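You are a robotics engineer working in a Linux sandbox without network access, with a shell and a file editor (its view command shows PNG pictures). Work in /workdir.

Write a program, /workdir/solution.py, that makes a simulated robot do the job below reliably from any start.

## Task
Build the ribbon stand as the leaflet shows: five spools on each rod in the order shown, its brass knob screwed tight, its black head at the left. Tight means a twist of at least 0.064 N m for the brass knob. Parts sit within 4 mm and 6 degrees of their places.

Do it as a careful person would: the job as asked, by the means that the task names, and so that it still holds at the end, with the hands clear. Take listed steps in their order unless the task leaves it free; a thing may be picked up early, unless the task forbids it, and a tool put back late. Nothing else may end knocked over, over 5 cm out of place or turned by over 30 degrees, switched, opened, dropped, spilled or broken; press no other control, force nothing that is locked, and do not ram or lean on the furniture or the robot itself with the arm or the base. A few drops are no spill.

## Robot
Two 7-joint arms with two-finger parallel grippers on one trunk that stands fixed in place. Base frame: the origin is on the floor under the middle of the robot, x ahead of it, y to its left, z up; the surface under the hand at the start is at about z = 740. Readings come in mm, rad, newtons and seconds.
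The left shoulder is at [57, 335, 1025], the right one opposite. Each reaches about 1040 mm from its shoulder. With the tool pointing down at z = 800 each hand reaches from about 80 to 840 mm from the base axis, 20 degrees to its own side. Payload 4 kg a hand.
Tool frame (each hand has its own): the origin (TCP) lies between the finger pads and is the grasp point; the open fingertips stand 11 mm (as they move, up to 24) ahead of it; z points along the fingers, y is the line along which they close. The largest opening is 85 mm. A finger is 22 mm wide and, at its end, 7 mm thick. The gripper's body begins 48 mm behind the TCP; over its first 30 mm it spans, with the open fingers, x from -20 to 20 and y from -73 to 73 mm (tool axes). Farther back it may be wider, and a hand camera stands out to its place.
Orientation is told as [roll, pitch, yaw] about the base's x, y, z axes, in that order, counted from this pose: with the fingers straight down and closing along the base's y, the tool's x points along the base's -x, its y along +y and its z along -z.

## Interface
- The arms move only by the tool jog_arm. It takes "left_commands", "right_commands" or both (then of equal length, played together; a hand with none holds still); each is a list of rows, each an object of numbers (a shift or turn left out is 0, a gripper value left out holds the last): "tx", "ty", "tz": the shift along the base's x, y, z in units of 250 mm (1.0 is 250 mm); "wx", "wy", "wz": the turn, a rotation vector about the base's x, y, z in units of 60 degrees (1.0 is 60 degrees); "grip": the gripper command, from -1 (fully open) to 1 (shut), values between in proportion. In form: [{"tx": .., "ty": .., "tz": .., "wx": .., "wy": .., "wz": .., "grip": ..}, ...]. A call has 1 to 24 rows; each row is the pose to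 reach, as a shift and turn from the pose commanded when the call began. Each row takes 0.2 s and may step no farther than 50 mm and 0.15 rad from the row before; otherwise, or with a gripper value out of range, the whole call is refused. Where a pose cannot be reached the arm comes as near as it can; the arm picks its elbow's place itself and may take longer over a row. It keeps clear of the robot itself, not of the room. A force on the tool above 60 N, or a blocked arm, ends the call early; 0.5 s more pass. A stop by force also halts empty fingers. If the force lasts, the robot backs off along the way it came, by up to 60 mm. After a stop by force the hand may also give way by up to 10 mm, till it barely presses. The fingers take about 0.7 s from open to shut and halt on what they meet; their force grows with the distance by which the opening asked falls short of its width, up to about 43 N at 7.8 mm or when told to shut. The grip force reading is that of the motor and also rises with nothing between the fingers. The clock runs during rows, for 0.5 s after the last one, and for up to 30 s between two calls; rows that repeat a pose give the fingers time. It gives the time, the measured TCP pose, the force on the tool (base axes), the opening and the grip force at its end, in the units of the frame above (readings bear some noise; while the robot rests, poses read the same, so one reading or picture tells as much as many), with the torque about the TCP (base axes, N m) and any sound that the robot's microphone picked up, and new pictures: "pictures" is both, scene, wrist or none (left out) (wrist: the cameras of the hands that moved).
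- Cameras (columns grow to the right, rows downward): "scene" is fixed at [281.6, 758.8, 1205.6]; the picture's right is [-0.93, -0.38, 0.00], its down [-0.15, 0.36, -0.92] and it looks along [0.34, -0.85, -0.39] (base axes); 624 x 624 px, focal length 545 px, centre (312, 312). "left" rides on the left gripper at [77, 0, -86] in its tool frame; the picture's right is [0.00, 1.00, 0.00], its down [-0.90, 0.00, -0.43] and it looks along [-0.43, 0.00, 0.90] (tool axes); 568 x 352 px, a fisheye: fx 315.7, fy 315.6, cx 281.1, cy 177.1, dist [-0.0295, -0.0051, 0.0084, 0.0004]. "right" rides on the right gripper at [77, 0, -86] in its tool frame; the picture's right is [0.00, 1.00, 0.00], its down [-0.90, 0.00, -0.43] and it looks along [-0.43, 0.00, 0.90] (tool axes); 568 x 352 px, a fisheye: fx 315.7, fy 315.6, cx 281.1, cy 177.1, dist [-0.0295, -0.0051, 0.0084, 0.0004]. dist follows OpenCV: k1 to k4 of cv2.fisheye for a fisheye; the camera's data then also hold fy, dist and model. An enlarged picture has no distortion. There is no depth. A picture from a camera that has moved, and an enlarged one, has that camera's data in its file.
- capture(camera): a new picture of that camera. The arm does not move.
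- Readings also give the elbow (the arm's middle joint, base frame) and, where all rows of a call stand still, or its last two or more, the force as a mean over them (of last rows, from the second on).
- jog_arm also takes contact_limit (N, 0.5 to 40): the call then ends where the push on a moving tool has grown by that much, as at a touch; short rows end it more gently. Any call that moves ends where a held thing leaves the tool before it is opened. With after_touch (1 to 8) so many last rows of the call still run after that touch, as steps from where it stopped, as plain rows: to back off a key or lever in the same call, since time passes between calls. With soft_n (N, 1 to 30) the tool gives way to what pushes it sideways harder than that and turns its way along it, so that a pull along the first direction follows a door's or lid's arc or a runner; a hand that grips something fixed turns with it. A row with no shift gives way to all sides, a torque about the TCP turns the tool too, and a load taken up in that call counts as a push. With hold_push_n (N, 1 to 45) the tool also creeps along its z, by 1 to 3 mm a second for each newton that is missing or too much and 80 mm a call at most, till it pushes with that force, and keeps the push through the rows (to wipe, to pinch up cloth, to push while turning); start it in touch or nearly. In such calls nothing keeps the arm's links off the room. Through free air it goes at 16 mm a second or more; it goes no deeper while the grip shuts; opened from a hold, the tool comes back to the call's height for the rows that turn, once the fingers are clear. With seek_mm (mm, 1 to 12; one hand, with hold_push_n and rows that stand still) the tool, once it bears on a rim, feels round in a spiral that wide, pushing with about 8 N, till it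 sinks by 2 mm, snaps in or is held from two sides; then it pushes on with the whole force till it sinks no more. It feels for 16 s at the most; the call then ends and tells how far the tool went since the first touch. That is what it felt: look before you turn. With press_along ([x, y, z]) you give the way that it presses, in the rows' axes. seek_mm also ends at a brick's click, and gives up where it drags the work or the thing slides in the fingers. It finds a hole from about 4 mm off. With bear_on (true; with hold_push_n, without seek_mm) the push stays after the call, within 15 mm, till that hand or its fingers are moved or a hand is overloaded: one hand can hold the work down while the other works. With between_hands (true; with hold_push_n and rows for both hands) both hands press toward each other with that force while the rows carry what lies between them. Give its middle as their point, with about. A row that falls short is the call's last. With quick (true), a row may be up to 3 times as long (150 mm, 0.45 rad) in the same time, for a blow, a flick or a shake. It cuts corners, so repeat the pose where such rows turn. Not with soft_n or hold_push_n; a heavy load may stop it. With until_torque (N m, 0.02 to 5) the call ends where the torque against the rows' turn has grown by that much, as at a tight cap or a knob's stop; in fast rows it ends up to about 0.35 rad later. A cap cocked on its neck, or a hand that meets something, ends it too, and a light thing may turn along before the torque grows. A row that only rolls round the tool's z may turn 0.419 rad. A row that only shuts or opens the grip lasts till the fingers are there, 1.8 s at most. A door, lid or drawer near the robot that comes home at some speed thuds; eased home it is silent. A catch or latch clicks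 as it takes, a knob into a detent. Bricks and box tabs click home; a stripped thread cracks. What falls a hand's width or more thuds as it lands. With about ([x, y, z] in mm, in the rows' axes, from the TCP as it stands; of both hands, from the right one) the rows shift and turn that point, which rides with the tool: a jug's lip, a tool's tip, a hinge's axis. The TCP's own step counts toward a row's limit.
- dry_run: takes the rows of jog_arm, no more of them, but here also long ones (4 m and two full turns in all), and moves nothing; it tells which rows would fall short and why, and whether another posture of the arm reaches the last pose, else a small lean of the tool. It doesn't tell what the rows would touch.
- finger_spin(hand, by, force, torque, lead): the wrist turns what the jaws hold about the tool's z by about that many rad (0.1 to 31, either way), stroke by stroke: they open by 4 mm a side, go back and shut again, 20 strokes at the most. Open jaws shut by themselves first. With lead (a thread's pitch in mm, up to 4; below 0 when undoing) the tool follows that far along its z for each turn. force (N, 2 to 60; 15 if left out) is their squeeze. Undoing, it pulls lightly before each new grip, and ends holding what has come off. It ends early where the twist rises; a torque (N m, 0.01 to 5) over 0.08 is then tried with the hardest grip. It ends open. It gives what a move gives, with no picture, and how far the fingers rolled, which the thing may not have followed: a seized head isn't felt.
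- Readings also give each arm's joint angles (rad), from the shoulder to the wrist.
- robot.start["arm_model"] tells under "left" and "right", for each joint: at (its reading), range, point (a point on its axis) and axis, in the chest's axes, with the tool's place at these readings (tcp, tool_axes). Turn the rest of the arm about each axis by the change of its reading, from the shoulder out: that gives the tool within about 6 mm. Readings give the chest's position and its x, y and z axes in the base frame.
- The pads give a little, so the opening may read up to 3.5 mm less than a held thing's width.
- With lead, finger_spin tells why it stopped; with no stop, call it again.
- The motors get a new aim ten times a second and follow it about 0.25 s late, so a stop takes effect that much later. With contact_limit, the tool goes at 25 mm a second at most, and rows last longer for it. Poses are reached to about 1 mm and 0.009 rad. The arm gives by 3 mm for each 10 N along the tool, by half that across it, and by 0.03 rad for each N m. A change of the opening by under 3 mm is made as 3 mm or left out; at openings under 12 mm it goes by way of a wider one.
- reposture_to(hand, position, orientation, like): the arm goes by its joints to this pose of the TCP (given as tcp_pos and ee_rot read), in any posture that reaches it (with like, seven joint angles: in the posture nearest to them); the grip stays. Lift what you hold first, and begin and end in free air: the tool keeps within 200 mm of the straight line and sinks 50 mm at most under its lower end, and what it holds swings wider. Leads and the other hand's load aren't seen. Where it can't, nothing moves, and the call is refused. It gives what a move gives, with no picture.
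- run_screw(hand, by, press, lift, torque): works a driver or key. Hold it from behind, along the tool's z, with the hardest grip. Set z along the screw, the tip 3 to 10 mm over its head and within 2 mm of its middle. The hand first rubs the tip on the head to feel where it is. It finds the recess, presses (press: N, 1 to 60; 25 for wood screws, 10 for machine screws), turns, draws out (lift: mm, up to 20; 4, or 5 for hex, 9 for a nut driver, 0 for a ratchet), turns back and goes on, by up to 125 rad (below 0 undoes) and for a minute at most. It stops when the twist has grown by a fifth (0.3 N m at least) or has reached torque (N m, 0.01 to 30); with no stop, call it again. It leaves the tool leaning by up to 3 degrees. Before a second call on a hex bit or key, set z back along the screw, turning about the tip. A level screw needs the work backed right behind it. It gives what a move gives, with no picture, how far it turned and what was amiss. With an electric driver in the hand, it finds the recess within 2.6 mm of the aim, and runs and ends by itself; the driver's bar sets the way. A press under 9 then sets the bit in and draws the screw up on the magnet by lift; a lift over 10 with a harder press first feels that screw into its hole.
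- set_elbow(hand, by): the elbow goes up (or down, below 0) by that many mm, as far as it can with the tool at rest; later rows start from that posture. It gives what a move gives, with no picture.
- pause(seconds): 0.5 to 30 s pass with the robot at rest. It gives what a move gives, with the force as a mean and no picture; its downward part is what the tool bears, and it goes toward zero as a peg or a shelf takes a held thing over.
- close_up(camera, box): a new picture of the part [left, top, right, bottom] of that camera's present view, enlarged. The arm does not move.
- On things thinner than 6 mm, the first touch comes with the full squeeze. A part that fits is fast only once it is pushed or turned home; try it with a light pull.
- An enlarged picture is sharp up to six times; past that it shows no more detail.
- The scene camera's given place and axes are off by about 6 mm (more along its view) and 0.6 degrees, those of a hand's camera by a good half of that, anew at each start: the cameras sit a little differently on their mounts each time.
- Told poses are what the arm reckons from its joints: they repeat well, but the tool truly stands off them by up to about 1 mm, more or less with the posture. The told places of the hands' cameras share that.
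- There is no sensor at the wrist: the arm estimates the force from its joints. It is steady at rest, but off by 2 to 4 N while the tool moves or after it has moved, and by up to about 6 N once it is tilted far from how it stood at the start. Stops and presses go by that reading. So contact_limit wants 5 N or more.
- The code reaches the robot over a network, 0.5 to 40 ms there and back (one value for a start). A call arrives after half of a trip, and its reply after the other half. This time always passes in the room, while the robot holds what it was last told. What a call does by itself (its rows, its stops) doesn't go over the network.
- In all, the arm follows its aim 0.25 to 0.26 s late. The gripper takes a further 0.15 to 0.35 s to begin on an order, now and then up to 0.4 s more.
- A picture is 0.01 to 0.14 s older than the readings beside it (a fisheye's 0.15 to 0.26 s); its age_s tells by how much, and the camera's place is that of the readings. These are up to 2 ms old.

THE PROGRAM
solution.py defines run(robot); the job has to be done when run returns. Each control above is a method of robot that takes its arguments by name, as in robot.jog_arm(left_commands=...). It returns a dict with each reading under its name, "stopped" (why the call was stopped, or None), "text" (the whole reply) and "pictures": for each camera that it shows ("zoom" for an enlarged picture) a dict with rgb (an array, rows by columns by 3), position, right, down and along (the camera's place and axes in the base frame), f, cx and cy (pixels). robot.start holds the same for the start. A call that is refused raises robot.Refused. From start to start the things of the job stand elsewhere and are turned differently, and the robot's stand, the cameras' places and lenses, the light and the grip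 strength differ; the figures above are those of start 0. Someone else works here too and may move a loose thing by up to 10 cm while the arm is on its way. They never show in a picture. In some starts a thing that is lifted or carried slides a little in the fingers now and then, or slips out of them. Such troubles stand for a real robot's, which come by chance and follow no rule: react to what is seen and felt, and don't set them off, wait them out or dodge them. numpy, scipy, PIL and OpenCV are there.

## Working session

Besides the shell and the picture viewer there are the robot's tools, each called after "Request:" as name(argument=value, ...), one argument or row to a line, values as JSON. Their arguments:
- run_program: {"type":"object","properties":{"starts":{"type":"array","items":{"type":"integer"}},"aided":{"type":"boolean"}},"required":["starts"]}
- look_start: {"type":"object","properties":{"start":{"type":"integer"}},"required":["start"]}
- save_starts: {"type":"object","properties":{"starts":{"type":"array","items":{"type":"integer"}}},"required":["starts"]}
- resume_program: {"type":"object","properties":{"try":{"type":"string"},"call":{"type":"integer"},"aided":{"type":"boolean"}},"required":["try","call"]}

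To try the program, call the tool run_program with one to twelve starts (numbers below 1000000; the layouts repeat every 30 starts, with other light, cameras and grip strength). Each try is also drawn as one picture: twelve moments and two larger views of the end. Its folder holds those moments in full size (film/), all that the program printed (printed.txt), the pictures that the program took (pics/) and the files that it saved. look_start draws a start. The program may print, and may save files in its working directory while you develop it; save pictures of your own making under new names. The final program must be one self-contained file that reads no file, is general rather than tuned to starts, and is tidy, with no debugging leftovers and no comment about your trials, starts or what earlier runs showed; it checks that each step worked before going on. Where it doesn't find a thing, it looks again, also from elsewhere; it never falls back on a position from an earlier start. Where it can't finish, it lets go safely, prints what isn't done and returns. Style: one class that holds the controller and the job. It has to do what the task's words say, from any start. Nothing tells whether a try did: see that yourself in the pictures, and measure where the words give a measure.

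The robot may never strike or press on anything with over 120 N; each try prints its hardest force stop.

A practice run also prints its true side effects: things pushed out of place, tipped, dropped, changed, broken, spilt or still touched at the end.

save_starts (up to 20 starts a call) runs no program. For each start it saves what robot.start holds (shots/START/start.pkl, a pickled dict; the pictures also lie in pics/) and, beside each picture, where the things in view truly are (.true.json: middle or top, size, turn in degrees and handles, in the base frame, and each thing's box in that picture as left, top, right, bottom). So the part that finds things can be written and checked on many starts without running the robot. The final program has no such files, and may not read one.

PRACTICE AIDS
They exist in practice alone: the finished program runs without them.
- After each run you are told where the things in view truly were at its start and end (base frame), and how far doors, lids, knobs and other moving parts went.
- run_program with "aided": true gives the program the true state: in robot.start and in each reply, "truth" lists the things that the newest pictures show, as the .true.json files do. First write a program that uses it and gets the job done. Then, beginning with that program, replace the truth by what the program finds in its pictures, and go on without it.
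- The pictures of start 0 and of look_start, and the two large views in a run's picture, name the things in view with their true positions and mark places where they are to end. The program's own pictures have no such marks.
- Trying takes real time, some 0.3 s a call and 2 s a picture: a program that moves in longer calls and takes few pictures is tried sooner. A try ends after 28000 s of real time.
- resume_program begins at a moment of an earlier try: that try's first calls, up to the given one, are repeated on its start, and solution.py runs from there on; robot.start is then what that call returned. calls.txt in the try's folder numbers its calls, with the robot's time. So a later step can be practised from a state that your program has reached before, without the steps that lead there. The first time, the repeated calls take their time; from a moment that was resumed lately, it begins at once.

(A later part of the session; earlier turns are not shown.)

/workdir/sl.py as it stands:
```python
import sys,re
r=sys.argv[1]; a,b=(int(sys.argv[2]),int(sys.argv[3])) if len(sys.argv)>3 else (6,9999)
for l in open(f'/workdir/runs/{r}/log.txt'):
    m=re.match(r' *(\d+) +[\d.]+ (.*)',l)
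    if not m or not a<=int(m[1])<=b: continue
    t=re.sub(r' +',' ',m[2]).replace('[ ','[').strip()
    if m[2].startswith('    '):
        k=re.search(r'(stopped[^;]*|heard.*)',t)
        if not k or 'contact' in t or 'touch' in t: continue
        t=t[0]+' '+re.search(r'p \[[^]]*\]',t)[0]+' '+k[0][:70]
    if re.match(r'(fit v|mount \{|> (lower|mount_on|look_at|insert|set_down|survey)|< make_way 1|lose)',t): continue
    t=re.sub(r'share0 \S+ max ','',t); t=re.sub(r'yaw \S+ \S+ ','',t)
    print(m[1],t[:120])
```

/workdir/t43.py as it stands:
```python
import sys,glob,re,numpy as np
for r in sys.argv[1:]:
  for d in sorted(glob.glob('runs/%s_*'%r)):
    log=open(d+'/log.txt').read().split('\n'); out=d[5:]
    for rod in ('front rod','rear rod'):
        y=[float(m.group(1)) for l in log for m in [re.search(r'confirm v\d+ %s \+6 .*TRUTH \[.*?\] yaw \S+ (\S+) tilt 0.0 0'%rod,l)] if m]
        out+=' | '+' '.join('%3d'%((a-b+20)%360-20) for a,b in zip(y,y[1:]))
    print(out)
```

Request:
run_program(
  starts=[130,183,97,107,162,135,74,92,76,95,78,79],
  aided=true,
)

```text
start 130: the program ran to its end; ended at 911 s after 358 calls; force stops 0; side effects: none; picture: runs/043_start130/film.png
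truly, at the start (base frame, mm): stand base middle [496.0, -118.0, 749.0], turned -7.0 degrees; side panel middle [748.0, -28.0, 815.0], turned -101.0 degrees; side panel middle [736.0, -87.0, 815.0], turned -101.0 degrees; spool rod middle [563.0, 47.0, 816.0], turned -165.0 degrees; red ribbon spool middle [670.0, -420.0, 751.0], turned -90.0 degrees; orange ribbon spool middle [696.0, -283.0, 751.0], turned 73.0 degrees; yellow ribbon spool middle [491.0, -386.0, 751.0], turned 123.0 degrees; green ribbon spool middle [590.0, -273.0, 751.0], turned -113.0 degrees; teal ribbon spool middle [423.0, -521.0, 751.0], turned 159.0 degrees; spool rod middle [404.0, 90.0, 816.0], turned -161.0 degrees; black ribbon spool middle [576.0, -415.0, 751.0], turned -89.0 degrees; blue ribbon spool middle [431.0, -255.0, 751.0], turned 84.0 degrees; purple ribbon spool middle [696.0, 146.0, 751.0], turned 89.0 degrees; pink ribbon spool middle [536.0, -532.0, 751.0], turned -57.0 degrees; white ribbon spool middle [744.0, -494.0, 751.0], turned -91.0 degrees; brass knob middle [460.0, 298.0, 754.0], turned 111.0 degrees
truly, at the end (base frame, mm): stand base middle [496.0, -119.0, 749.0], turned -7.0 degrees; side panel middle [562.0, -127.0, 810.0], turned -7.0 degrees; side panel middle [430.0, -110.0, 810.0], turned -7.0 degrees; spool rod middle [482.0, -157.0, 808.0], turned 82.0 degrees; red ribbon spool middle [445.0, -152.0, 807.0], turned -97.0 degrees; orange ribbon spool middle [467.0, -155.0, 807.0], turned 83.0 degrees; yellow ribbon spool middle [494.0, -159.0, 806.0], turned 82.0 degrees; green ribbon spool middle [516.0, -162.0, 807.0], turned -97.0 degrees; teal ribbon spool middle [537.0, -165.0, 806.0], turned 83.0 degrees; spool rod middle [491.0, -77.0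, 862.0], turned 83.0 degrees; black ribbon spool middle [455.0, -72.0, 861.0], turned -97.0 degrees; blue ribbon spool middle [476.0, -75.0, 861.0], turned 83.0 degrees; purple ribbon spool middle [503.0, -78.0, 861.0], turned 83.0 degrees; pink ribbon spool middle [525.0, -81.0, 861.0], turned 83.0 degrees; white ribbon spool middle [547.0, -84.0, 861.0], turned 83.0 degrees; brass knob middle [572.0, -87.0, 862.0], turned -97.0 degrees
calls 358 clock 910.7

start 183: the program ran to its end; ended at 960 s after 387 calls; force stops 0; side effects: none; picture: runs/043_start183/film.png
truly, at the start (base frame, mm): stand base middle [563.0, -20.0, 749.0], turned 60.0 degrees; side panel middle [772.0, 172.0, 815.0], turned -103.0 degrees; side panel middle [758.0, 114.0, 815.0], turned -103.0 degrees; spool rod middle [612.0, 144.0, 816.0], turned -34.0 degrees; red ribbon spool middle [769.0, -258.0, 751.0], turned -52.0 degrees; orange ribbon spool middle [744.0, -86.0, 751.0], turned 98.0 degrees; yellow ribbon spool middle [477.0, -279.0, 751.0], turned -95.0 degrees; green ribbon spool middle [661.0, -195.0, 751.0], turned -97.0 degrees; teal ribbon spool middle [548.0, -389.0, 751.0], turned -112.0 degrees; spool rod middle [537.0, 207.0, 816.0], turned 13.0 degrees; black ribbon spool middle [655.0, -296.0, 751.0], turned -64.0 degrees; blue ribbon spool middle [572.0, -253.0, 751.0], turned 87.0 degrees; purple ribbon spool middle [712.0, 408.0, 751.0], turned -110.0 degrees; pink ribbon spool middle [635.0, -419.0, 751.0], turned -171.0 degrees; white ribbon spool middle [723.0, -413.0, 751.0], turned 34.0 degrees; brass knob middle [545.0, 391.0, 754.0], turned 46.0 degrees
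truly, at the end (base frame, mm): stand base middle [563.0, -19.0, 749.0], turned 100.0 degrees; side panel middle [551.0, 47.0, 810.0], turned 100.0 degrees; side panel middle [574.0, -85.0, 810.0], turned 100.0 degrees; spool rod middle [525.0, -36.0, 862.0], turned 10.0 degrees; red ribbon spool middle [610.0, -59.0, 807.0], turned 10.0 degrees; orange ribbon spool middle [606.0, -37.0, 807.0], turned 10.0 degrees; yellow ribbon spool middle [601.0, -11.0, 807.0], turned -170.0 degrees; green ribbon spool middle [597.0, 10.0, 807.0], turned 10.0 degrees; teal ribbon spool middle [594.0, 33.0, 806.0], turned -170.0 degrees; spool rod middle [603.0, -23.0, 808.0], turned 10.0 degrees; black ribbon spool middle [532.0, -72.0, 861.0], turned 11.0 degrees; blue ribbon spool middle [528.0, -51.0, 861.0], turned 10.0 degrees; purple ribbon spool middle [523.0, -25.0, 860.0], turned 9.0 degrees; pink ribbon spool middle [520.0, -3.0, 860.0], turned 9.0 degrees; white ribbon spool middle [515.0, 19.0, 860.0], turned 9.0 degrees; brass knob middle [589.0, 57.0, 808.0], turned -170.0 degrees
calls 387 clock 959.6

start 97: the program ran to its end; ended at 923 s after 369 calls; force stops 0; side effects: none; picture: runs/043_start97/film.png
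truly, at the start (base frame, mm): stand base middle [487.0, 22.0, 749.0], turned -93.0 degrees; side panel middle [702.0, 174.0, 815.0], turned -63.0 degrees; side panel middle [730.0, 121.0, 815.0], turned -63.0 degrees; spool rod middle [500.0, 209.0, 816.0], turned 153.0 degrees; red ribbon spool middle [730.0, -230.0, 751.0], turned 111.0 degrees; orange ribbon spool middle [710.0, -120.0, 751.0], turned 127.0 degrees; yellow ribbon spool middle [493.0, -285.0, 751.0], turned -98.0 degrees; green ribbon spool middle [571.0, -149.0, 751.0], turned 148.0 degrees; teal ribbon spool middle [403.0, -271.0, 751.0], turned 64.0 degrees; spool rod middle [434.0, 290.0, 816.0], turned 112.0 degrees; black ribbon spool middle [598.0, -303.0, 751.0], turned -67.0 degrees; blue ribbon spool middle [468.0, -136.0, 751.0], turned -16.0 degrees; purple ribbon spool middle [725.0, 325.0, 751.0], turned -148.0 degrees; pink ribbon spool middle [498.0, -370.0, 751.0], turned -146.0 degrees; white ribbon spool middle [749.0, -328.0, 751.0], turned 168.0 degrees; brass knob middle [411.0, 441.0, 754.0], turned -58.0 degrees
truly, at the end (base frame, mm): stand base middle [487.0, 4.0, 749.0], turned -93.0 degrees; side panel middle [491.0, 71.0, 810.0], turned -93.0 degrees; side panel middle [483.0, -63.0, 810.0], turned -93.0 degrees; red ribbon spool middle [450.0, 53.0, 807.0], turned -3.0 degrees; orange ribbon spool middle [449.0, 31.0, 807.0], turned -3.0 degrees; yellow ribbon spool middle [447.0, 4.0, 807.0], turned 177.0 degrees; green ribbon spool middle [446.0, -18.0, 807.0], turned -3.0 degrees; teal ribbon spool middle [445.0, -40.0, 807.0], turned 177.0 degrees; spool rod middle [528.0, 11.0, 862.0], turned -3.0 degrees; black ribbon spool middle [530.0, 48.0, 861.0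], turned 177.0 degrees; blue ribbon spool middle [529.0, 26.0, 861.0], turned 177.0 degrees; purple ribbon spool middle [527.0, -1.0, 861.0], turned 177.0 degrees; pink ribbon spool middle [526.0, -23.0, 861.0], turned -3.0 degrees; white ribbon spool middle [525.0, -45.0, 861.0], turned 177.0 degrees; brass knob middle [524.0, -70.0, 862.0], turned 177.0 degrees; brass knob middle [444.0, -65.0, 808.0], turned -3.0 degrees
calls 369 clock 923.0

start 107: the program ran to its end; ended at 1033 s after 411 calls; force stops 0; side effects: none; picture: runs/043_start107/film.png
truly, at the start (base frame, mm): stand base middle [505.0, -78.0, 749.0], turned 16.0 degrees; side panel middle [690.0, 135.0, 815.0], turned -115.0 degrees; side panel middle [665.0, 80.0, 815.0], turned -115.0 degrees; spool rod middle [522.0, 71.0, 816.0], turned 142.0 degrees; red ribbon spool middle [693.0, -361.0, 751.0], turned -107.0 degrees; orange ribbon spool middle [709.0, -256.0, 751.0], turned -78.0 degrees; yellow ribbon spool middle [494.0, -236.0, 751.0], turned -118.0 degrees; green ribbon spool middle [578.0, -223.0, 751.0], turned -88.0 degrees; teal ribbon spool middle [448.0, -445.0, 751.0], turned 154.0 degrees; spool rod middle [534.0, 181.0, 816.0], turned -172.0 degrees; black ribbon spool middle [599.0, -322.0, 751.0], turned -89.0 degrees; blue ribbon spool middle [404.0, -264.0, 751.0], turned -68.0 degrees; purple ribbon spool middle [812.0, 275.0, 751.0], turned 66.0 degrees; pink ribbon spool middle [635.0, -497.0, 751.0], turned 149.0 degrees; white ribbon spool middle [495.0, -352.0, 751.0], turned -77.0 degrees; brass knob middle [469.0, 277.0, 754.0], turned -107.0 degrees
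truly, at the end (base frame, mm): stand base middle [505.0, -78.0, 749.0], turned 16.0 degrees; side panel middle [441.0, -96.0, 810.0], turned 16.0 degrees; side panel middle [570.0, -60.0, 810.0], turned 16.0 degrees; spool rod middle [484.0, -42.0, 862.0], turned 106.0 degrees; red ribbon spool middle [470.0, -128.0, 807.0], turned 106.0 degrees; orange ribbon spool middle [492.0, -123.0, 807.0], turned 105.0 degrees; yellow ribbon spool middle [517.0, -115.0, 806.0], turned 107.0 degrees; green ribbon spool middle [538.0, -109.0, 806.0], turned 106.0 degrees; teal ribbon spool middle [560.0, -103.0, 806.0], turned -74.0 degrees; spool rod middle [506.0, -119.0, 808.0], turned 106.0 degrees; black ribbon spool middle [449.0, -51.0, 861.0], turned 106.0 degrees; blue ribbon spool middle [470.0, -45.0, 861.0], turned 106.0 degrees; purple ribbon spool middle [496.0, -38.0, 860.0], turned -74.0 degrees; pink ribbon spool middle [517.0, -33.0, 860.0], turned 105.0 degrees; white ribbon spool middle [538.0, -26.0, 860.0], turned -74.0 degrees; brass knob middle [562.0, -20.0, 862.0], turned 106.0 degrees
231 the black isn't where it was
calls 411 clock 1032.7

start 162: the program ran to its end; ended at 1071 s after 424 calls; force stops 0; side effects: none; picture: runs/043_start162/film.png
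truly, at the start (base frame, mm): stand base middle [570.0, 7.0, 749.0], turned -157.0 degrees; side panel middle [633.0, 243.0, 815.0], turned -81.0 degrees; side panel middle [642.0, 183.0, 815.0], turned -81.0 degrees; spool rod middle [428.0, 185.0, 816.0], turned 99.0 degrees; red ribbon spool middle [620.0, -270.0, 751.0], turned -90.0 degrees; orange ribbon spool middle [697.0, -196.0, 751.0], turned 103.0 degrees; yellow ribbon spool middle [405.0, -270.0, 751.0], turned 63.0 degrees; green ribbon spool middle [594.0, -173.0, 751.0], turned 50.0 degrees; teal ribbon spool middle [415.0, -408.0, 751.0], turned 121.0 degrees; spool rod middle [412.0, 248.0, 816.0], turned -163.0 degrees; black ribbon spool middle [495.0, -283.0, 751.0], turned 136.0 degrees; blue ribbon spool middle [400.0, -112.0, 751.0], turned -87.0 degrees; purple ribbon spool middle [661.0, 363.0, 751.0], turned -175.0 degrees; pink ribbon spool middle [549.0, -456.0, 751.0], turned -179.0 degrees; white ribbon spool middle [745.0, -308.0, 751.0], turned 84.0 degrees; brass knob middle [480.0, 304.0, 754.0], turned 7.0 degrees
truly, at the end (base frame, mm): stand base middle [570.0, 7.0, 749.0], turned -157.0 degrees; side panel middle [509.0, -19.0, 810.0], turned -157.0 degrees; side panel middle [632.0, 33.0, 810.0], turned -157.0 degrees; spool rod middle [563.0, 48.0, 808.0], turned -67.0 degrees; red ribbon spool middle [597.0, 62.0, 807.0], turned 113.0 degrees; orange ribbon spool middle [577.0, 53.0, 807.0], turned 113.0 degrees; yellow ribbon spool middle [553.0, 43.0, 806.0], turned 113.0 degrees; green ribbon spool middle [532.0, 35.0, 806.0], turned -67.0 degrees; teal ribbon spool middle [512.0, 26.0, 806.0], turned 113.0 degrees; spool rod middle [595.0, -26.0, 862.0],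 turned 113.0 degrees; black ribbon spool middle [629.0, -12.0, 860.0], turned -67.0 degrees; blue ribbon spool middle [609.0, -21.0, 860.0], turned 113.0 degrees; purple ribbon spool middle [584.0, -31.0, 860.0], turned -67.0 degrees; pink ribbon spool middle [564.0, -40.0, 860.0], turned -67.0 degrees; white ribbon spool middle [543.0, -49.0, 860.0], turned -64.0 degrees; brass knob middle [520.0, -58.0, 862.0], turned 113.0 degrees
167 the front rod isn't where it was
calls 424 clock 1070.9

start 135: the program ran to its end; ended at 940 s after 375 calls; force stops 0; side effects: none; picture: runs/043_start135/film.png
truly, at the start (base frame, mm): stand base middle [532.0, -95.0, 749.0], turned 1.0 degrees; side panel middle [740.0, 48.0, 815.0], turned -103.0 degrees; side panel middle [727.0, -11.0, 815.0], turned -103.0 degrees; spool rod middle [445.0, 68.0, 816.0], turned -146.0 degrees; red ribbon spool middle [740.0, -319.0, 751.0], turned -178.0 degrees; orange ribbon spool middle [759.0, -152.0, 751.0], turned -105.0 degrees; yellow ribbon spool middle [483.0, -377.0, 751.0], turned -97.0 degrees; green ribbon spool middle [624.0, -249.0, 751.0], turned -59.0 degrees; teal ribbon spool middle [511.0, -479.0, 751.0], turned -92.0 degrees; spool rod middle [431.0, 151.0, 816.0], turned 17.0 degrees; black ribbon spool middle [626.0, -357.0, 751.0], turned 21.0 degrees; blue ribbon spool middle [498.0, -236.0, 751.0], turned 79.0 degrees; purple ribbon spool middle [761.0, 183.0, 751.0], turned 129.0 degrees; pink ribbon spool middle [593.0, -483.0, 751.0], turned -74.0 degrees; white ribbon spool middle [782.0, -411.0, 751.0], turned -76.0 degrees; brass knob middle [665.0, 140.0, 754.0], turned -76.0 degrees
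truly, at the end (base frame, mm): stand base middle [532.0, -95.0, 749.0], turned 1.0 degrees; side panel middle [599.0, -94.0, 810.0], turned 0.0 degrees; side panel middle [465.0, -95.0, 810.0], turned 1.0 degrees; spool rod middle [522.0, -54.0, 862.0], turned 90.0 degrees; red ribbon spool middle [486.0, -134.0, 807.0], turned 90.0 degrees; orange ribbon spool middle [508.0, -134.0, 807.0], turned 90.0 degrees; yellow ribbon spool middle [534.0, -134.0, 806.0], turned 90.0 degrees; green ribbon spool middle [557.0, -134.0, 806.0], turned -90.0 degrees; teal ribbon spool middle [579.0, -134.0, 806.0], turned -90.0 degrees; spool rod middle [523.0, -134.0, 808.0], turned -90.0 degrees; black ribbon spool middle [485.0, -55.0, 861.0], turned 90.0 degrees; blue ribbon spool middle [507.0, -54.0, 861.0], turned 90.0 degrees; purple ribbon spool middle [534.0, -54.0, 861.0], turned 90.0 degrees; pink ribbon spool middle [556.0, -54.0, 861.0], turned 90.0 degrees; white ribbon spool middle [578.0, -54.0, 861.0], turned 90.0 degrees; brass knob middle [603.0, -54.0, 862.0], turned -90.0 degrees
calls 375 clock 940.1

start 74: the program ran to its end; ended at 921 s after 368 calls; force stops 0; side effects: none; picture: runs/043_start74/film.png
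truly, at the start (base frame, mm): stand base middle [684.0, 9.0, 749.0], turned 31.0 degrees; side panel middle [740.0, 266.0, 815.0], turned -93.0 degrees; side panel middle [736.0, 206.0, 815.0], turned -93.0 degrees; spool rod middle [451.0, 148.0, 816.0], turned -41.0 degrees; red ribbon spool middle [656.0, -171.0, 751.0], turned -80.0 degrees; orange ribbon spool middle [743.0, -162.0, 751.0], turned 145.0 degrees; yellow ribbon spool middle [415.0, -133.0, 751.0], turned -139.0 degrees; green ribbon spool middle [450.0, -46.0, 751.0], turned 165.0 degrees; teal ribbon spool middle [469.0, -300.0, 751.0], turned -148.0 degrees; spool rod middle [465.0, 246.0, 816.0], turned 46.0 degrees; black ribbon spool middle [659.0, -258.0, 751.0], turned -97.0 degrees; blue ribbon spool middle [539.0, -152.0, 751.0], turned -90.0 degrees; purple ribbon spool middle [634.0, 489.0, 751.0], turned 177.0 degrees; pink ribbon spool middle [624.0, -379.0, 751.0], turned -96.0 degrees; white ribbon spool middle [775.0, -246.0, 751.0], turned 100.0 degrees; brass knob middle [525.0, 350.0, 754.0], turned 71.0 degrees
truly, at the end (base frame, mm): stand base middle [595.0, 47.0, 749.0], turned 32.0 degrees; side panel middle [539.0, 12.0, 810.0], turned 32.0 degrees; side panel middle [652.0, 83.0, 810.0], turned 32.0 degrees; spool rod middle [609.0, 8.0, 808.0], turned 122.0 degrees; red ribbon spool middle [577.0, -12.0, 807.0], turned 122.0 degrees; orange ribbon spool middle [596.0, 0.0, 807.0], turned 122.0 degrees; yellow ribbon spool middle [619.0, 14.0, 807.0], turned -58.0 degrees; green ribbon spool middle [637.0, 26.0, 807.0], turned -58.0 degrees; teal ribbon spool middle [656.0, 38.0, 807.0], turned 123.0 degrees; spool rod middle [566.0, 76.0, 862.0], turned 123.0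 degrees; black ribbon spool middle [534.0, 57.0, 861.0], turned 122.0 degrees; blue ribbon spool middle [553.0, 68.0, 861.0], turned -58.0 degrees; purple ribbon spool middle [576.0, 83.0, 860.0], turned -58.0 degrees; pink ribbon spool middle [594.0, 94.0, 860.0], turned -58.0 degrees; white ribbon spool middle [613.0, 106.0, 860.0], turned 122.0 degrees; brass knob middle [634.0, 120.0, 862.0], turned 122.0 degrees
calls 368 clock 921.1

start 92: the program ran to its end; ended at 885 s after 361 calls; force stops 0; side effects: none; picture: runs/043_start92/film.png
truly, at the start (base frame, mm): stand base middle [705.0, 27.0, 749.0], turned -65.0 degrees; side panel middle [752.0, 270.0, 815.0], turned -68.0 degrees; side panel middle [775.0, 215.0, 815.0], turned -68.0 degrees; spool rod middle [511.0, 153.0, 816.0], turned -124.0 degrees; red ribbon spool middle [761.0, -277.0, 751.0], turned -87.0 degrees; orange ribbon spool middle [723.0, -181.0, 751.0], turned 82.0 degrees; yellow ribbon spool middle [497.0, -233.0, 751.0], turned -99.0 degrees; green ribbon spool middle [631.0, -158.0, 751.0], turned -152.0 degrees; teal ribbon spool middle [549.0, -418.0, 751.0], turned 37.0 degrees; spool rod middle [458.0, 223.0, 816.0], turned -134.0 degrees; black ribbon spool middle [624.0, -252.0, 751.0], turned -104.0 degrees; blue ribbon spool middle [513.0, -37.0, 751.0], turned -160.0 degrees; purple ribbon spool middle [690.0, 371.0, 751.0], turned 75.0 degrees; pink ribbon spool middle [640.0, -367.0, 751.0], turned 115.0 degrees; white ribbon spool middle [858.0, -323.0, 751.0], turned 77.0 degrees; brass knob middle [604.0, 184.0, 754.0], turned 51.0 degrees
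truly, at the end (base frame, mm): stand base middle [705.0, 27.0, 749.0], turned -65.0 degrees; side panel middle [734.0, -33.0, 810.0], turned -65.0 degrees; side panel middle [677.0, 88.0, 810.0], turned -65.0 degrees; spool rod middle [665.0, 19.0, 808.0], turned -154.0 degrees; red ribbon spool middle [649.0, 53.0, 807.0], turned -155.0 degrees; orange ribbon spool middle [659.0, 33.0, 807.0], turned 25.0 degrees; yellow ribbon spool middle [670.0, 9.0, 806.0], turned -155.0 degrees; green ribbon spool middle [680.0, -11.0, 806.0], turned 24.0 degrees; teal ribbon spool middle [689.0, -31.0, 806.0], turned -154.0 degrees; black ribbon spool middle [722.0, 87.0, 861.0], turned 25.0 degrees; blue ribbon spool middle [732.0, 67.0, 861.0], turned -155.0 degrees; purple ribbon spool middle [743.0, 43.0, 861.0], turned -155.0 degrees; pink ribbon spool middle [753.0, 23.0, 861.0], turned -155.0 degrees; white ribbon spool middle [762.0, 3.0, 861.0], turned -155.0 degrees; brass knob middle [773.0, -19.0, 862.0], turned -155.0 degrees; brass knob middle [700.0, -54.0, 808.0], turned 26.0 degrees
calls 361 clock 885.0

start 76: the program ran to its end; ended at 1024 s after 406 calls; force stops 0; side effects: none; picture: runs/043_start76/film.png
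truly, at the start (base frame, mm): stand base middle [672.0, -91.0, 749.0], turned 76.0 degrees; side panel middle [744.0, 151.0, 815.0], turned -118.0 degrees; side panel middle [716.0, 98.0, 815.0], turned -118.0 degrees; spool rod middle [417.0, 88.0, 816.0], turned -156.0 degrees; red ribbon spool middle [736.0, -354.0, 751.0], turned -73.0 degrees; orange ribbon spool middle [748.0, -268.0, 751.0], turned -13.0 degrees; yellow ribbon spool middle [486.0, -312.0, 751.0], turned 160.0 degrees; green ribbon spool middle [628.0, -252.0, 751.0], turned -70.0 degrees; teal ribbon spool middle [432.0, -410.0, 751.0], turned -154.0 degrees; spool rod middle [581.0, 95.0, 816.0], turned 65.0 degrees; black ribbon spool middle [621.0, -374.0, 751.0], turned -61.0 degrees; blue ribbon spool middle [504.0, -158.0, 751.0], turned 68.0 degrees; purple ribbon spool middle [628.0, 333.0, 751.0], turned -17.0 degrees; pink ribbon spool middle [528.0, -493.0, 751.0], turned -90.0 degrees; white ribbon spool middle [634.0, -468.0, 751.0], turned -79.0 degrees; brass knob middle [529.0, 203.0, 754.0], turned 103.0 degrees
truly, at the end (base frame, mm): stand base middle [583.0, -54.0, 749.0], turned -63.0 degrees; side panel middle [612.0, -114.0, 810.0], turned -63.0 degrees; side panel middle [553.0, 5.0, 810.0], turned -64.0 degrees; spool rod middle [614.0, -28.0, 862.0], turned -153.0 degrees; red ribbon spool middle [526.0, -31.0, 807.0], turned -154.0 degrees; orange ribbon spool middle [536.0, -50.0, 807.0], turned -153.0 degrees; yellow ribbon spool middle [548.0, -74.0, 807.0], turned 27.0 degrees; green ribbon spool middle [558.0, -94.0, 807.0], turned 33.0 degrees; teal ribbon spool middle [568.0, -114.0, 807.0], turned -153.0 degrees; spool rod middle [543.0, -64.0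, 808.0], turned 27.0 degrees; black ribbon spool middle [598.0, 5.0, 861.0], turned 27.0 degrees; blue ribbon spool middle [608.0, -14.0, 861.0], turned 27.0 degrees; purple ribbon spool middle [618.0, -34.0, 861.0], turned 27.0 degrees; pink ribbon spool middle [629.0, -57.0, 860.0], turned -153.0 degrees; white ribbon spool middle [640.0, -77.0, 861.0], turned 28.0 degrees; brass knob middle [579.0, -136.0, 808.0], turned -153.0 degrees
86 the yellow slipped out of the fingers
calls 406 clock 1024.3

start 95: the program ran to its end; ended at 1064 s after 427 calls; force stops 0; side effects: none; picture: runs/043_start95/film.png
truly, at the start (base frame, mm): stand base middle [630.0, -1.0, 749.0], turned 5.0 degrees; side panel middle [777.0, 251.0, 815.0], turned -85.0 degrees; side panel middle [782.0, 191.0, 815.0], turned -85.0 degrees; spool rod middle [458.0, 200.0, 816.0], turned 144.0 degrees; red ribbon spool middle [739.0, -283.0, 751.0], turned -78.0 degrees; orange ribbon spool middle [754.0, -143.0, 751.0], turned -128.0 degrees; yellow ribbon spool middle [481.0, -251.0, 751.0], turned 169.0 degrees; green ribbon spool middle [601.0, -143.0, 751.0], turned -111.0 degrees; teal ribbon spool middle [477.0, -401.0, 751.0], turned 114.0 degrees; spool rod middle [665.0, 141.0, 816.0], turned 119.0 degrees; black ribbon spool middle [625.0, -231.0, 751.0], turned -99.0 degrees; blue ribbon spool middle [457.0, -55.0, 751.0], turned 15.0 degrees; purple ribbon spool middle [714.0, 365.0, 751.0], turned -122.0 degrees; pink ribbon spool middle [639.0, -344.0, 751.0], turned -110.0 degrees; white ribbon spool middle [601.0, -473.0, 751.0], turned 161.0 degrees; brass knob middle [559.0, 371.0, 754.0], turned -175.0 degrees
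truly, at the end (base frame, mm): stand base middle [630.0, -1.0, 749.0], turned 5.0 degrees; side panel middle [563.0, -7.0, 810.0], turned 5.0 degrees; side panel middle [697.0, 5.0, 810.0], turned 5.0 degrees; spool rod middle [617.0, 38.0, 862.0], turned 95.0 degrees; red ribbon spool middle [588.0, -44.0, 807.0], turned 95.0 degrees; orange ribbon spool middle [610.0, -42.0, 807.0], turned -85.0 degrees; yellow ribbon spool middle [636.0, -40.0, 807.0], turned 95.0 degrees; green ribbon spool middle [658.0, -38.0, 807.0], turned -85.0 degrees; teal ribbon spool middle [680.0, -36.0, 806.0], turned 95.0 degrees; spool rod middle [625.0, -41.0, 808.0], turned 95.0 degrees; black ribbon spool middle [580.0, 34.0, 861.0], turned 95.0 degrees; blue ribbon spool middle [602.0, 36.0, 861.0], turned 95.0 degrees; purple ribbon spool middle [628.0, 39.0, 861.0], turned 95.0 degrees; pink ribbon spool middle [650.0, 41.0, 861.0], turned -85.0 degrees; white ribbon spool middle [672.0, 43.0, 861.0], turned 95.0 degrees; brass knob middle [697.0, 45.0, 862.0], turned -85.0 degrees
47 the red isn't where it was
186 the front rod isn't where it was
405 the rear rod doesn't sit in the fingers as it should
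406 the rear rod doesn't sit in the fingers as it should
calls 427 clock 1063.6

start 78: the program ran to its end; ended at 900 s after 361 calls; force stops 0; side effects: none; picture: runs/043_start78/film.png
truly, at the start (base frame, mm): stand base middle [524.0, -115.0, 749.0], turned 22.0 degrees; side panel middle [737.0, 53.0, 815.0], turned -86.0 degrees; side panel middle [741.0, -7.0, 815.0], turned -86.0 degrees; spool rod middle [537.0, 132.0, 816.0], turned -72.0 degrees; red ribbon spool middle [686.0, -390.0, 751.0], turned 81.0 degrees; orange ribbon spool middle [721.0, -194.0, 751.0], turned -3.0 degrees; yellow ribbon spool middle [456.0, -386.0, 751.0], turned -82.0 degrees; green ribbon spool middle [583.0, -270.0, 751.0], turned -105.0 degrees; teal ribbon spool middle [540.0, -550.0, 751.0], turned 15.0 degrees; spool rod middle [505.0, 206.0, 816.0], turned 167.0 degrees; black ribbon spool middle [673.0, -308.0, 751.0], turned -108.0 degrees; blue ribbon spool middle [449.0, -283.0, 751.0], turned 0.0 degrees; purple ribbon spool middle [671.0, 275.0, 751.0], turned -170.0 degrees; pink ribbon spool middle [543.0, -422.0, 751.0], turned 141.0 degrees; white ribbon spool middle [800.0, -424.0, 751.0], turned 134.0 degrees; brass knob middle [600.0, 206.0, 754.0], turned 65.0 degrees
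truly, at the end (base frame, mm): stand base middle [524.0, -115.0, 749.0], turned 22.0 degrees; side panel middle [587.0, -90.0, 810.0], turned 22.0 degrees; side panel middle [462.0, -139.0, 810.0], turned 22.0 degrees; spool rod middle [530.0, -155.0, 808.0], turned 111.0 degrees; red ribbon spool middle [496.0, -169.0, 807.0], turned -69.0 degrees; orange ribbon spool middle [516.0, -161.0, 807.0], turned -69.0 degrees; yellow ribbon spool middle [541.0, -151.0, 807.0], turned -68.0 degrees; green ribbon spool middle [562.0, -143.0, 807.0], turned 111.0 degrees; teal ribbon spool middle [582.0, -135.0, 807.0], turned 112.0 degrees; spool rod middle [501.0, -80.0, 862.0], turned 111.0 degrees; black ribbon spool middle [467.0, -94.0, 860.0], turned -68.0 degrees; blue ribbon spool middle [487.0, -86.0, 860.0], turned -69.0 degrees; purple ribbon spool middle [512.0, -76.0, 860.0], turned 111.0 degrees; pink ribbon spool middle [532.0, -68.0, 860.0], turned 111.0 degrees; white ribbon spool middle [553.0, -60.0, 860.0], turned 111.0 degrees; brass knob middle [606.0, -126.0, 808.0], turned 111.0 degrees
calls 361 clock 899.9

start 79: the program ran to its end; ended at 1149 s after 450 calls; force stops 0; side effects: none; picture: runs/043_start79/film.png
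truly, at the start (base frame, mm): stand base middle [704.0, -108.0, 749.0], turned 177.0 degrees; side panel middle [751.0, 134.0, 815.0], turned -113.0 degrees; side panel middle [727.0, 79.0, 815.0], turned -113.0 degrees; spool rod middle [610.0, 77.0, 816.0], turned -80.0 degrees; red ribbon spool middle [880.0, -403.0, 751.0], turned 70.0 degrees; orange ribbon spool middle [786.0, -258.0, 751.0], turned 176.0 degrees; yellow ribbon spool middle [514.0, -396.0, 751.0], turned -92.0 degrees; green ribbon spool middle [654.0, -272.0, 751.0], turned -79.0 degrees; teal ribbon spool middle [509.0, -540.0, 751.0], turned -100.0 degrees; spool rod middle [632.0, 259.0, 816.0], turned 96.0 degrees; black ribbon spool middle [773.0, -342.0, 751.0], turned -72.0 degrees; blue ribbon spool middle [533.0, -290.0, 751.0], turned -14.0 degrees; purple ribbon spool middle [753.0, 247.0, 751.0], turned 92.0 degrees; pink ribbon spool middle [584.0, -451.0, 751.0], turned -180.0 degrees; white ribbon spool middle [703.0, -499.0, 751.0], turned -154.0 degrees; brass knob middle [486.0, 300.0, 754.0], turned 156.0 degrees
truly, at the end (base frame, mm): stand base middle [673.0, -109.0, 749.0], turned -143.0 degrees; side panel middle [727.0, -68.0, 810.0], turned -143.0 degrees; side panel middle [620.0, -149.0, 810.0], turned -143.0 degrees; spool rod middle [657.0, -71.0, 808.0], turned 128.0 degrees; red ribbon spool middle [687.0, -49.0, 807.0], turned 127.0 degrees; orange ribbon spool middle [669.0, -62.0, 807.0], turned 127.0 degrees; yellow ribbon spool middle [648.0, -78.0, 807.0], turned -53.0 degrees; green ribbon spool middle [630.0, -92.0, 807.0], turned -52.0 degrees; teal ribbon spool middle [613.0, -105.0, 806.0], turned -52.0 degrees; spool rod middle [705.0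, -135.0, 862.0], turned 127.0 degrees; black ribbon spool middle [735.0, -113.0, 861.0], turned -53.0 degrees; blue ribbon spool middle [717.0, -126.0, 861.0], turned -53.0 degrees; purple ribbon spool middle [696.0, -142.0, 861.0], turned -52.0 degrees; pink ribbon spool middle [678.0, -156.0, 861.0], turned -53.0 degrees; white ribbon spool middle [660.0, -169.0, 861.0], turned -53.0 degrees; brass knob middle [641.0, -184.0, 862.0], turned -53.0 degrees
176 the front rod isn't where it was
212 the front rod isn't where it was
calls 450 clock 1149.1
```

```bash
cd /workdir; python3 ev.py 043; python3 t43.py 043; python3 sl.py 043_start162 160 180 | cut -c1-200; echo; python3 sl.py 043_start95 180 200 | cut -c1-200; echo;  python3 sl.py 043_start95 395 427 | cut -c1-200; echo; python3 sl.py 043_start79 168 230 | cut -c1-200
```

```text
043_start107 | e -0.8 sp [-2.4 -2.4  1.3  0.7  1. ] max 3.1 est rod  0.5 base -0.7 after -0.3 | e -0.8 sp [-1.4 -2.   2.4  1.4  1.1] max 3.6 est rod -0.0 base -0.2 after  0.8
043_start130 | e  0.2 sp [-1.6 -1.9  2.9  2.6  1.3] max 3.5 est rod -0.2 base -0.3 after -0.2 | e -0.6 sp [-1.4 -2.7  2.   1.7  1.4] max 3.3 est rod  0.2 base  0.1 after  2.2
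043_start135 | e -0.2 sp [-1.7 -2.2  1.3  1.8  1.3] max 2.8 est rod -0.4 base -1.1 after -1.3 | e  0.2 sp [-1.3 -1.8  2.7  2.2  1.7] max 3.2 est rod -0.6 base -1.2 after -0.5
043_start162 | e -0.1 sp [-1.3 -1.9  1.6  1.5  1. ] max 2.6 est rod  0.8 base -0.6 after -0.2 | e -0.6 sp [-1.9 -2.5  2.   1.4  1.7] max 3.7 est rod  0.3 base -0.7 after  0.7
043_start183 | e -1.4 sp [-2.6 -2.7  1.3 -0.   0.8] max 3.0 est rod -0.1 base -0.7 after  0.6 | e -0.6 sp [-1.8 -2.9  1.   0.7  0.8] max 3.3 est rod  0.0 base -0.7 after  0.1
043_start74 | e  0.7 sp [-1.5 -1.6  2.9  2.   2. ] max 3.1 est rod  0.5 base -0.2 after -0.3 | e  0.3 sp [-1.4 -2.   3.   1.6  1.5] max 3.9 est rod -0.1 base -0.2 after -0.0
043_start76 | e  0.3 sp [-1.4 -2.4  1.9  1.8  1.7] max 2.6 est rod -0.3 base -0.7 after -0.7 | e  0.4 sp [-0.8 -1.8 -1.9  1.1  1.4] max 2.7 est rod -0.1 base -0.6 after -0.3
043_start78 | e  0.1 sp [-1.2 -2.1  2.3  2.2  1.3] max 2.5 est rod -0.5 base -0.6 after -0.5 | e  1.3 sp [ 0.  -0.9  3.5  2.5  2.5] max 4.3 est rod -0.5 base -0.1 after -0.4
043_start79 | e -0.6 sp [-2.3 -2.6  1.3  1.6  0.5] max 2.8 est rod  0.2 base -1.0 after  0.6 | e -0.4 sp [-2.1 -2.4  1.5  1.8  1.5] max 2.8 est rod  0.5 base -0.1 after  0.7
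043_start92 | e -0.2 sp [-2.2 -2.4  1.5  1.4  0.8] max 2.7 est rod -0.1 base -0.5 after  0.0 | e -1.0 sp [-2.2 -2.3  1.6  1.4  0.8] max 3.1 est rod -0.1 base -0.5 after  0.2
043_start95 | e  1.0 sp [-0.6 -1.   2.6  2.2  1.8] max 2.8 est rod -0.1 base -0.0 after -0.7 | e -0.1 sp [-1.8 -2.2  1.5  1.1  0.7] max 2.7 est rod -0.5 base -0.8 after -0.8
043_start97 | e -0.4 sp [-2.  -2.5  2.1  1.6  1.1] max 2.7 est rod  0.4 base -0.9 after -0.3 | e  0.4 sp [-1.2 -1.7  2.9  2.4  1.9] max 3.3 est rod -0.1 base -1.0 after -0.7
[-0.1 -0.  -0.6 -0.1] [0.6 0.4 0.4 0.7] 0.4579164216259549 0.5828428901593387 [3.3 3.3 3.3 3.5 3.6 3.7 3.9 4.3]
043_start107 |   0   1   1   2   1   1   2 195 295   0   0 295 297 298 298   0 |   0   0   1   2   1   1   1 197 299   0
043_start130 |   0   2   3   2   2   2   2 195 296   0 |   0   3   2   1   2   1   3 193 296   0
043_start135 |   0   2   2   3   2   2   1 185 296   0 |   0   2   3   3   2   4   1 186 297   0
043_start162 |   0   1   2   1   1   2 327   0   0 194 299   0 |   0   2   0   0   2   2   1 187 292   0
043_start183 |   0   2   1   1   1   2   1 195 294   0 |   0   1   2   2   1   1   2 194 290   0
043_start74 |   0   1   1   1   1   1   1 189 291   0 |   0   1   1   1   1   1   1 200 293   0
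043_start76 |   0   2   1   1   1   1   1 191 292   0 |   0   2   1   4   2  -1   1 181 292   0
043_start78 |   0   1   1   1   1   2   1 191 296   0 |   0   2   1   1   2   1   2 194 298   0
043_start79 |   0   1   2   2   1   1   0 306   0   0 213   0   0 298 298   0 |   0   2   1   2   1   2   1 194 297   0
043_start92 |   0   2   2   2   2   2   2   4 287   0 |   0   2   2   2   2   1   2 194 296   0
043_start95 |   0   3   1   2   2   2   2 156   0   0 292 293   0 |   0   2   2   2   2   1   2 191 297   0  -3   0
043_start97 |   0   2   2   2   3   2   2 192 297   0 |   0   0   0   2   1   1   2 194 299   0
161 confirm v38 front rod +6 0.74 [-0.7 0.1 0. ] TRUTH [-0.2 0.5 0. ] tilt 0.0 0
163 > wind 15
165 < wind 14.2
167 l p [427 188 921] heard: thud
167 confirm v39 front rod +6 0.14
167 SETBACK the front rod isn't where it was
178 detect [('front rod', [385, 188, 766], -0.0)]
178 > tighten front rod
178 > make_way front rod .
178 > take front rod left cost 0.87 tilt 70
180 confirm v43 front rod +6 0.67 [-0.4 -0. 0. ] TRUTH [-0.3 -0. 0. ] tilt 90.1 90

180 confirm v44 front rod +6 0.74 [1.1 0.2 0. ] TRUTH [-0.1 0.6 0. ] tilt 0.0 0
182 > wind 15
184 < wind 16.2
186 confirm v45 front rod +6 0.28
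186 SETBACK the front rod isn't where it was
197 detect [('front rod', [630, 170, 758], 0.3)]
197 > tighten front rod
197 > make_way front rod .
197 > take front rod left cost 1.33 tilt 80
199 confirm v49 front rod +6 0.77 [-0.3 -0.1 0. ] TRUTH [-0.4 0.2 0.2] tilt 74.7 75

395 confirm v89 rear rod +6 0.71 [2.5 0.4 0. ] TRUTH [0.3 1.2 0. ] tilt 0.0 0
396 < knob_height 143.7
396 > take rear rod left cost 0.99 tilt 80
400 confirm v91 rear rod +6 0.84 [-0.5 0.2 0. ] TRUTH [-0.2 1.4 0. ] tilt 0.0 0
405 refit v92 rear rod nan 0.37 [0. 0. 0.] [0 0 0] TRUTH [44. 3. 5.9] tilt 90.3 83
405 confirm v92 base +3 0.71 [-0.4 -0.8 0. ] TRUTH [-0.5 0.1 0. ] tilt 0.0 0
405 SETBACK the rear rod doesn't sit in the fingers as it should
406 refit v93 rear rod nan 0.37 [0. 0. 0.] [0 0 0] TRUTH [43.2 3.3 5.9] tilt 90.1 83
406 confirm v93 base +3 0.60 [-0. -0.5 0. ] TRUTH [-0.5 -0.4 0. ] tilt 0.0 0
406 SETBACK the rear rod doesn't sit in the fingers as it should
408 refit v94 rear rod nan 0.26 [0. 0. 0.] [0 0 0] TRUTH [-1. -1.6 40.9] tilt 0.1 0
411 l p [462 205 868] stopped in row 1 (left hand): the force on the tool changed by as much
411 < lower 39.2
413 confirm v95 rear rod +6 0.75 [0.2 2. 0. ] TRUTH [-0.1 1.4 0. ] tilt 0.0 0
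413 > take rear rod left cost 0.98 tilt 80
414 confirm v96 rear rod +6 0.78 [-0.4 0.2 0. ] TRUTH [-0.5 1.6 0. ] tilt 0.0 0
419 refit v97 rear rod 4.9 0.87 [-4.4 -0.5 2.2] [0 6 -9] TRUTH [0. 0.1 1.6] tilt 90.0 89
420 refit v98 rear rod 0.3 0.86 [-0.1 -0.1 0.2] [0 0 4] TRUTH [-0.6 0.7 1.3] tilt 90.2 90
420 confirm v98 base +3 0.68 [-0.3 0. 0. ] TRUTH [-0.8 -0.4 0. ] tilt 0.0 0
423 < lower 0.7
425 confirm v99 rear rod +6 0.60 [-0.2 1.4 0. ] TRUTH [-0.9 0.7 1. ] tilt 90.0 90
425 > release
427 END real 1741

168 < wind 14.3
170 confirm v41 front rod +6 0.79 [0.6 -0.3 0. ] TRUTH [-0.4 1.1 0. ] tilt 0.0 0
172 > wind 15
174 < wind 16.3
176 confirm v42 front rod +6 0.18
176 SETBACK the front rod isn't where it was
186 detect [('front rod', [493, 96, 766], -0.0)]
186 > tighten front rod
186 > make_way front rod .
186 > take front rod right cost 0.72 tilt 60
190 confirm v46 front rod +6 0.77 [0.2 -0.9 0. ] TRUTH [-0.2 -1. 0.1] tilt 90.1 90
196 refit v47 front rod 0.9 0.69 [-0.9 0.2 0.2] [0 4 14] TRUTH [0.2 -1. 1.2] tilt 0.8 0
199 < lower 0.7
201 confirm v48 front rod +6 0.69 [2.8 0.3 0. ] TRUTH [0.8 -0.7 0. ] tilt 0.0 0
204 confirm v49 front rod +6 0.67 [-0.7 0.8 0. ] TRUTH [0.1 0.1 0. ] tilt 0.0 0
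206 confirm v50 front rod +6 0.69 [-0.2 0.1 0. ] TRUTH [-0.1 0.2 0. ] tilt 0.0 0
208 > wind 15
210 < wind 15.9
211 r p [503 82 921] heard: thud
212 confirm v51 front rod +6 0.23
212 SETBACK the front rod isn't where it was
220 detect [('front rod', [475, 86, 766], 0.0)]
220 > tighten front rod
220 > make_way front rod .
220 > take front rod left cost 1.14 tilt 80
225 confirm v55 front rod +6 0.81 [0.2 1. 0. ] TRUTH [-0. 0.6 0.9] tilt 89.9 90
```

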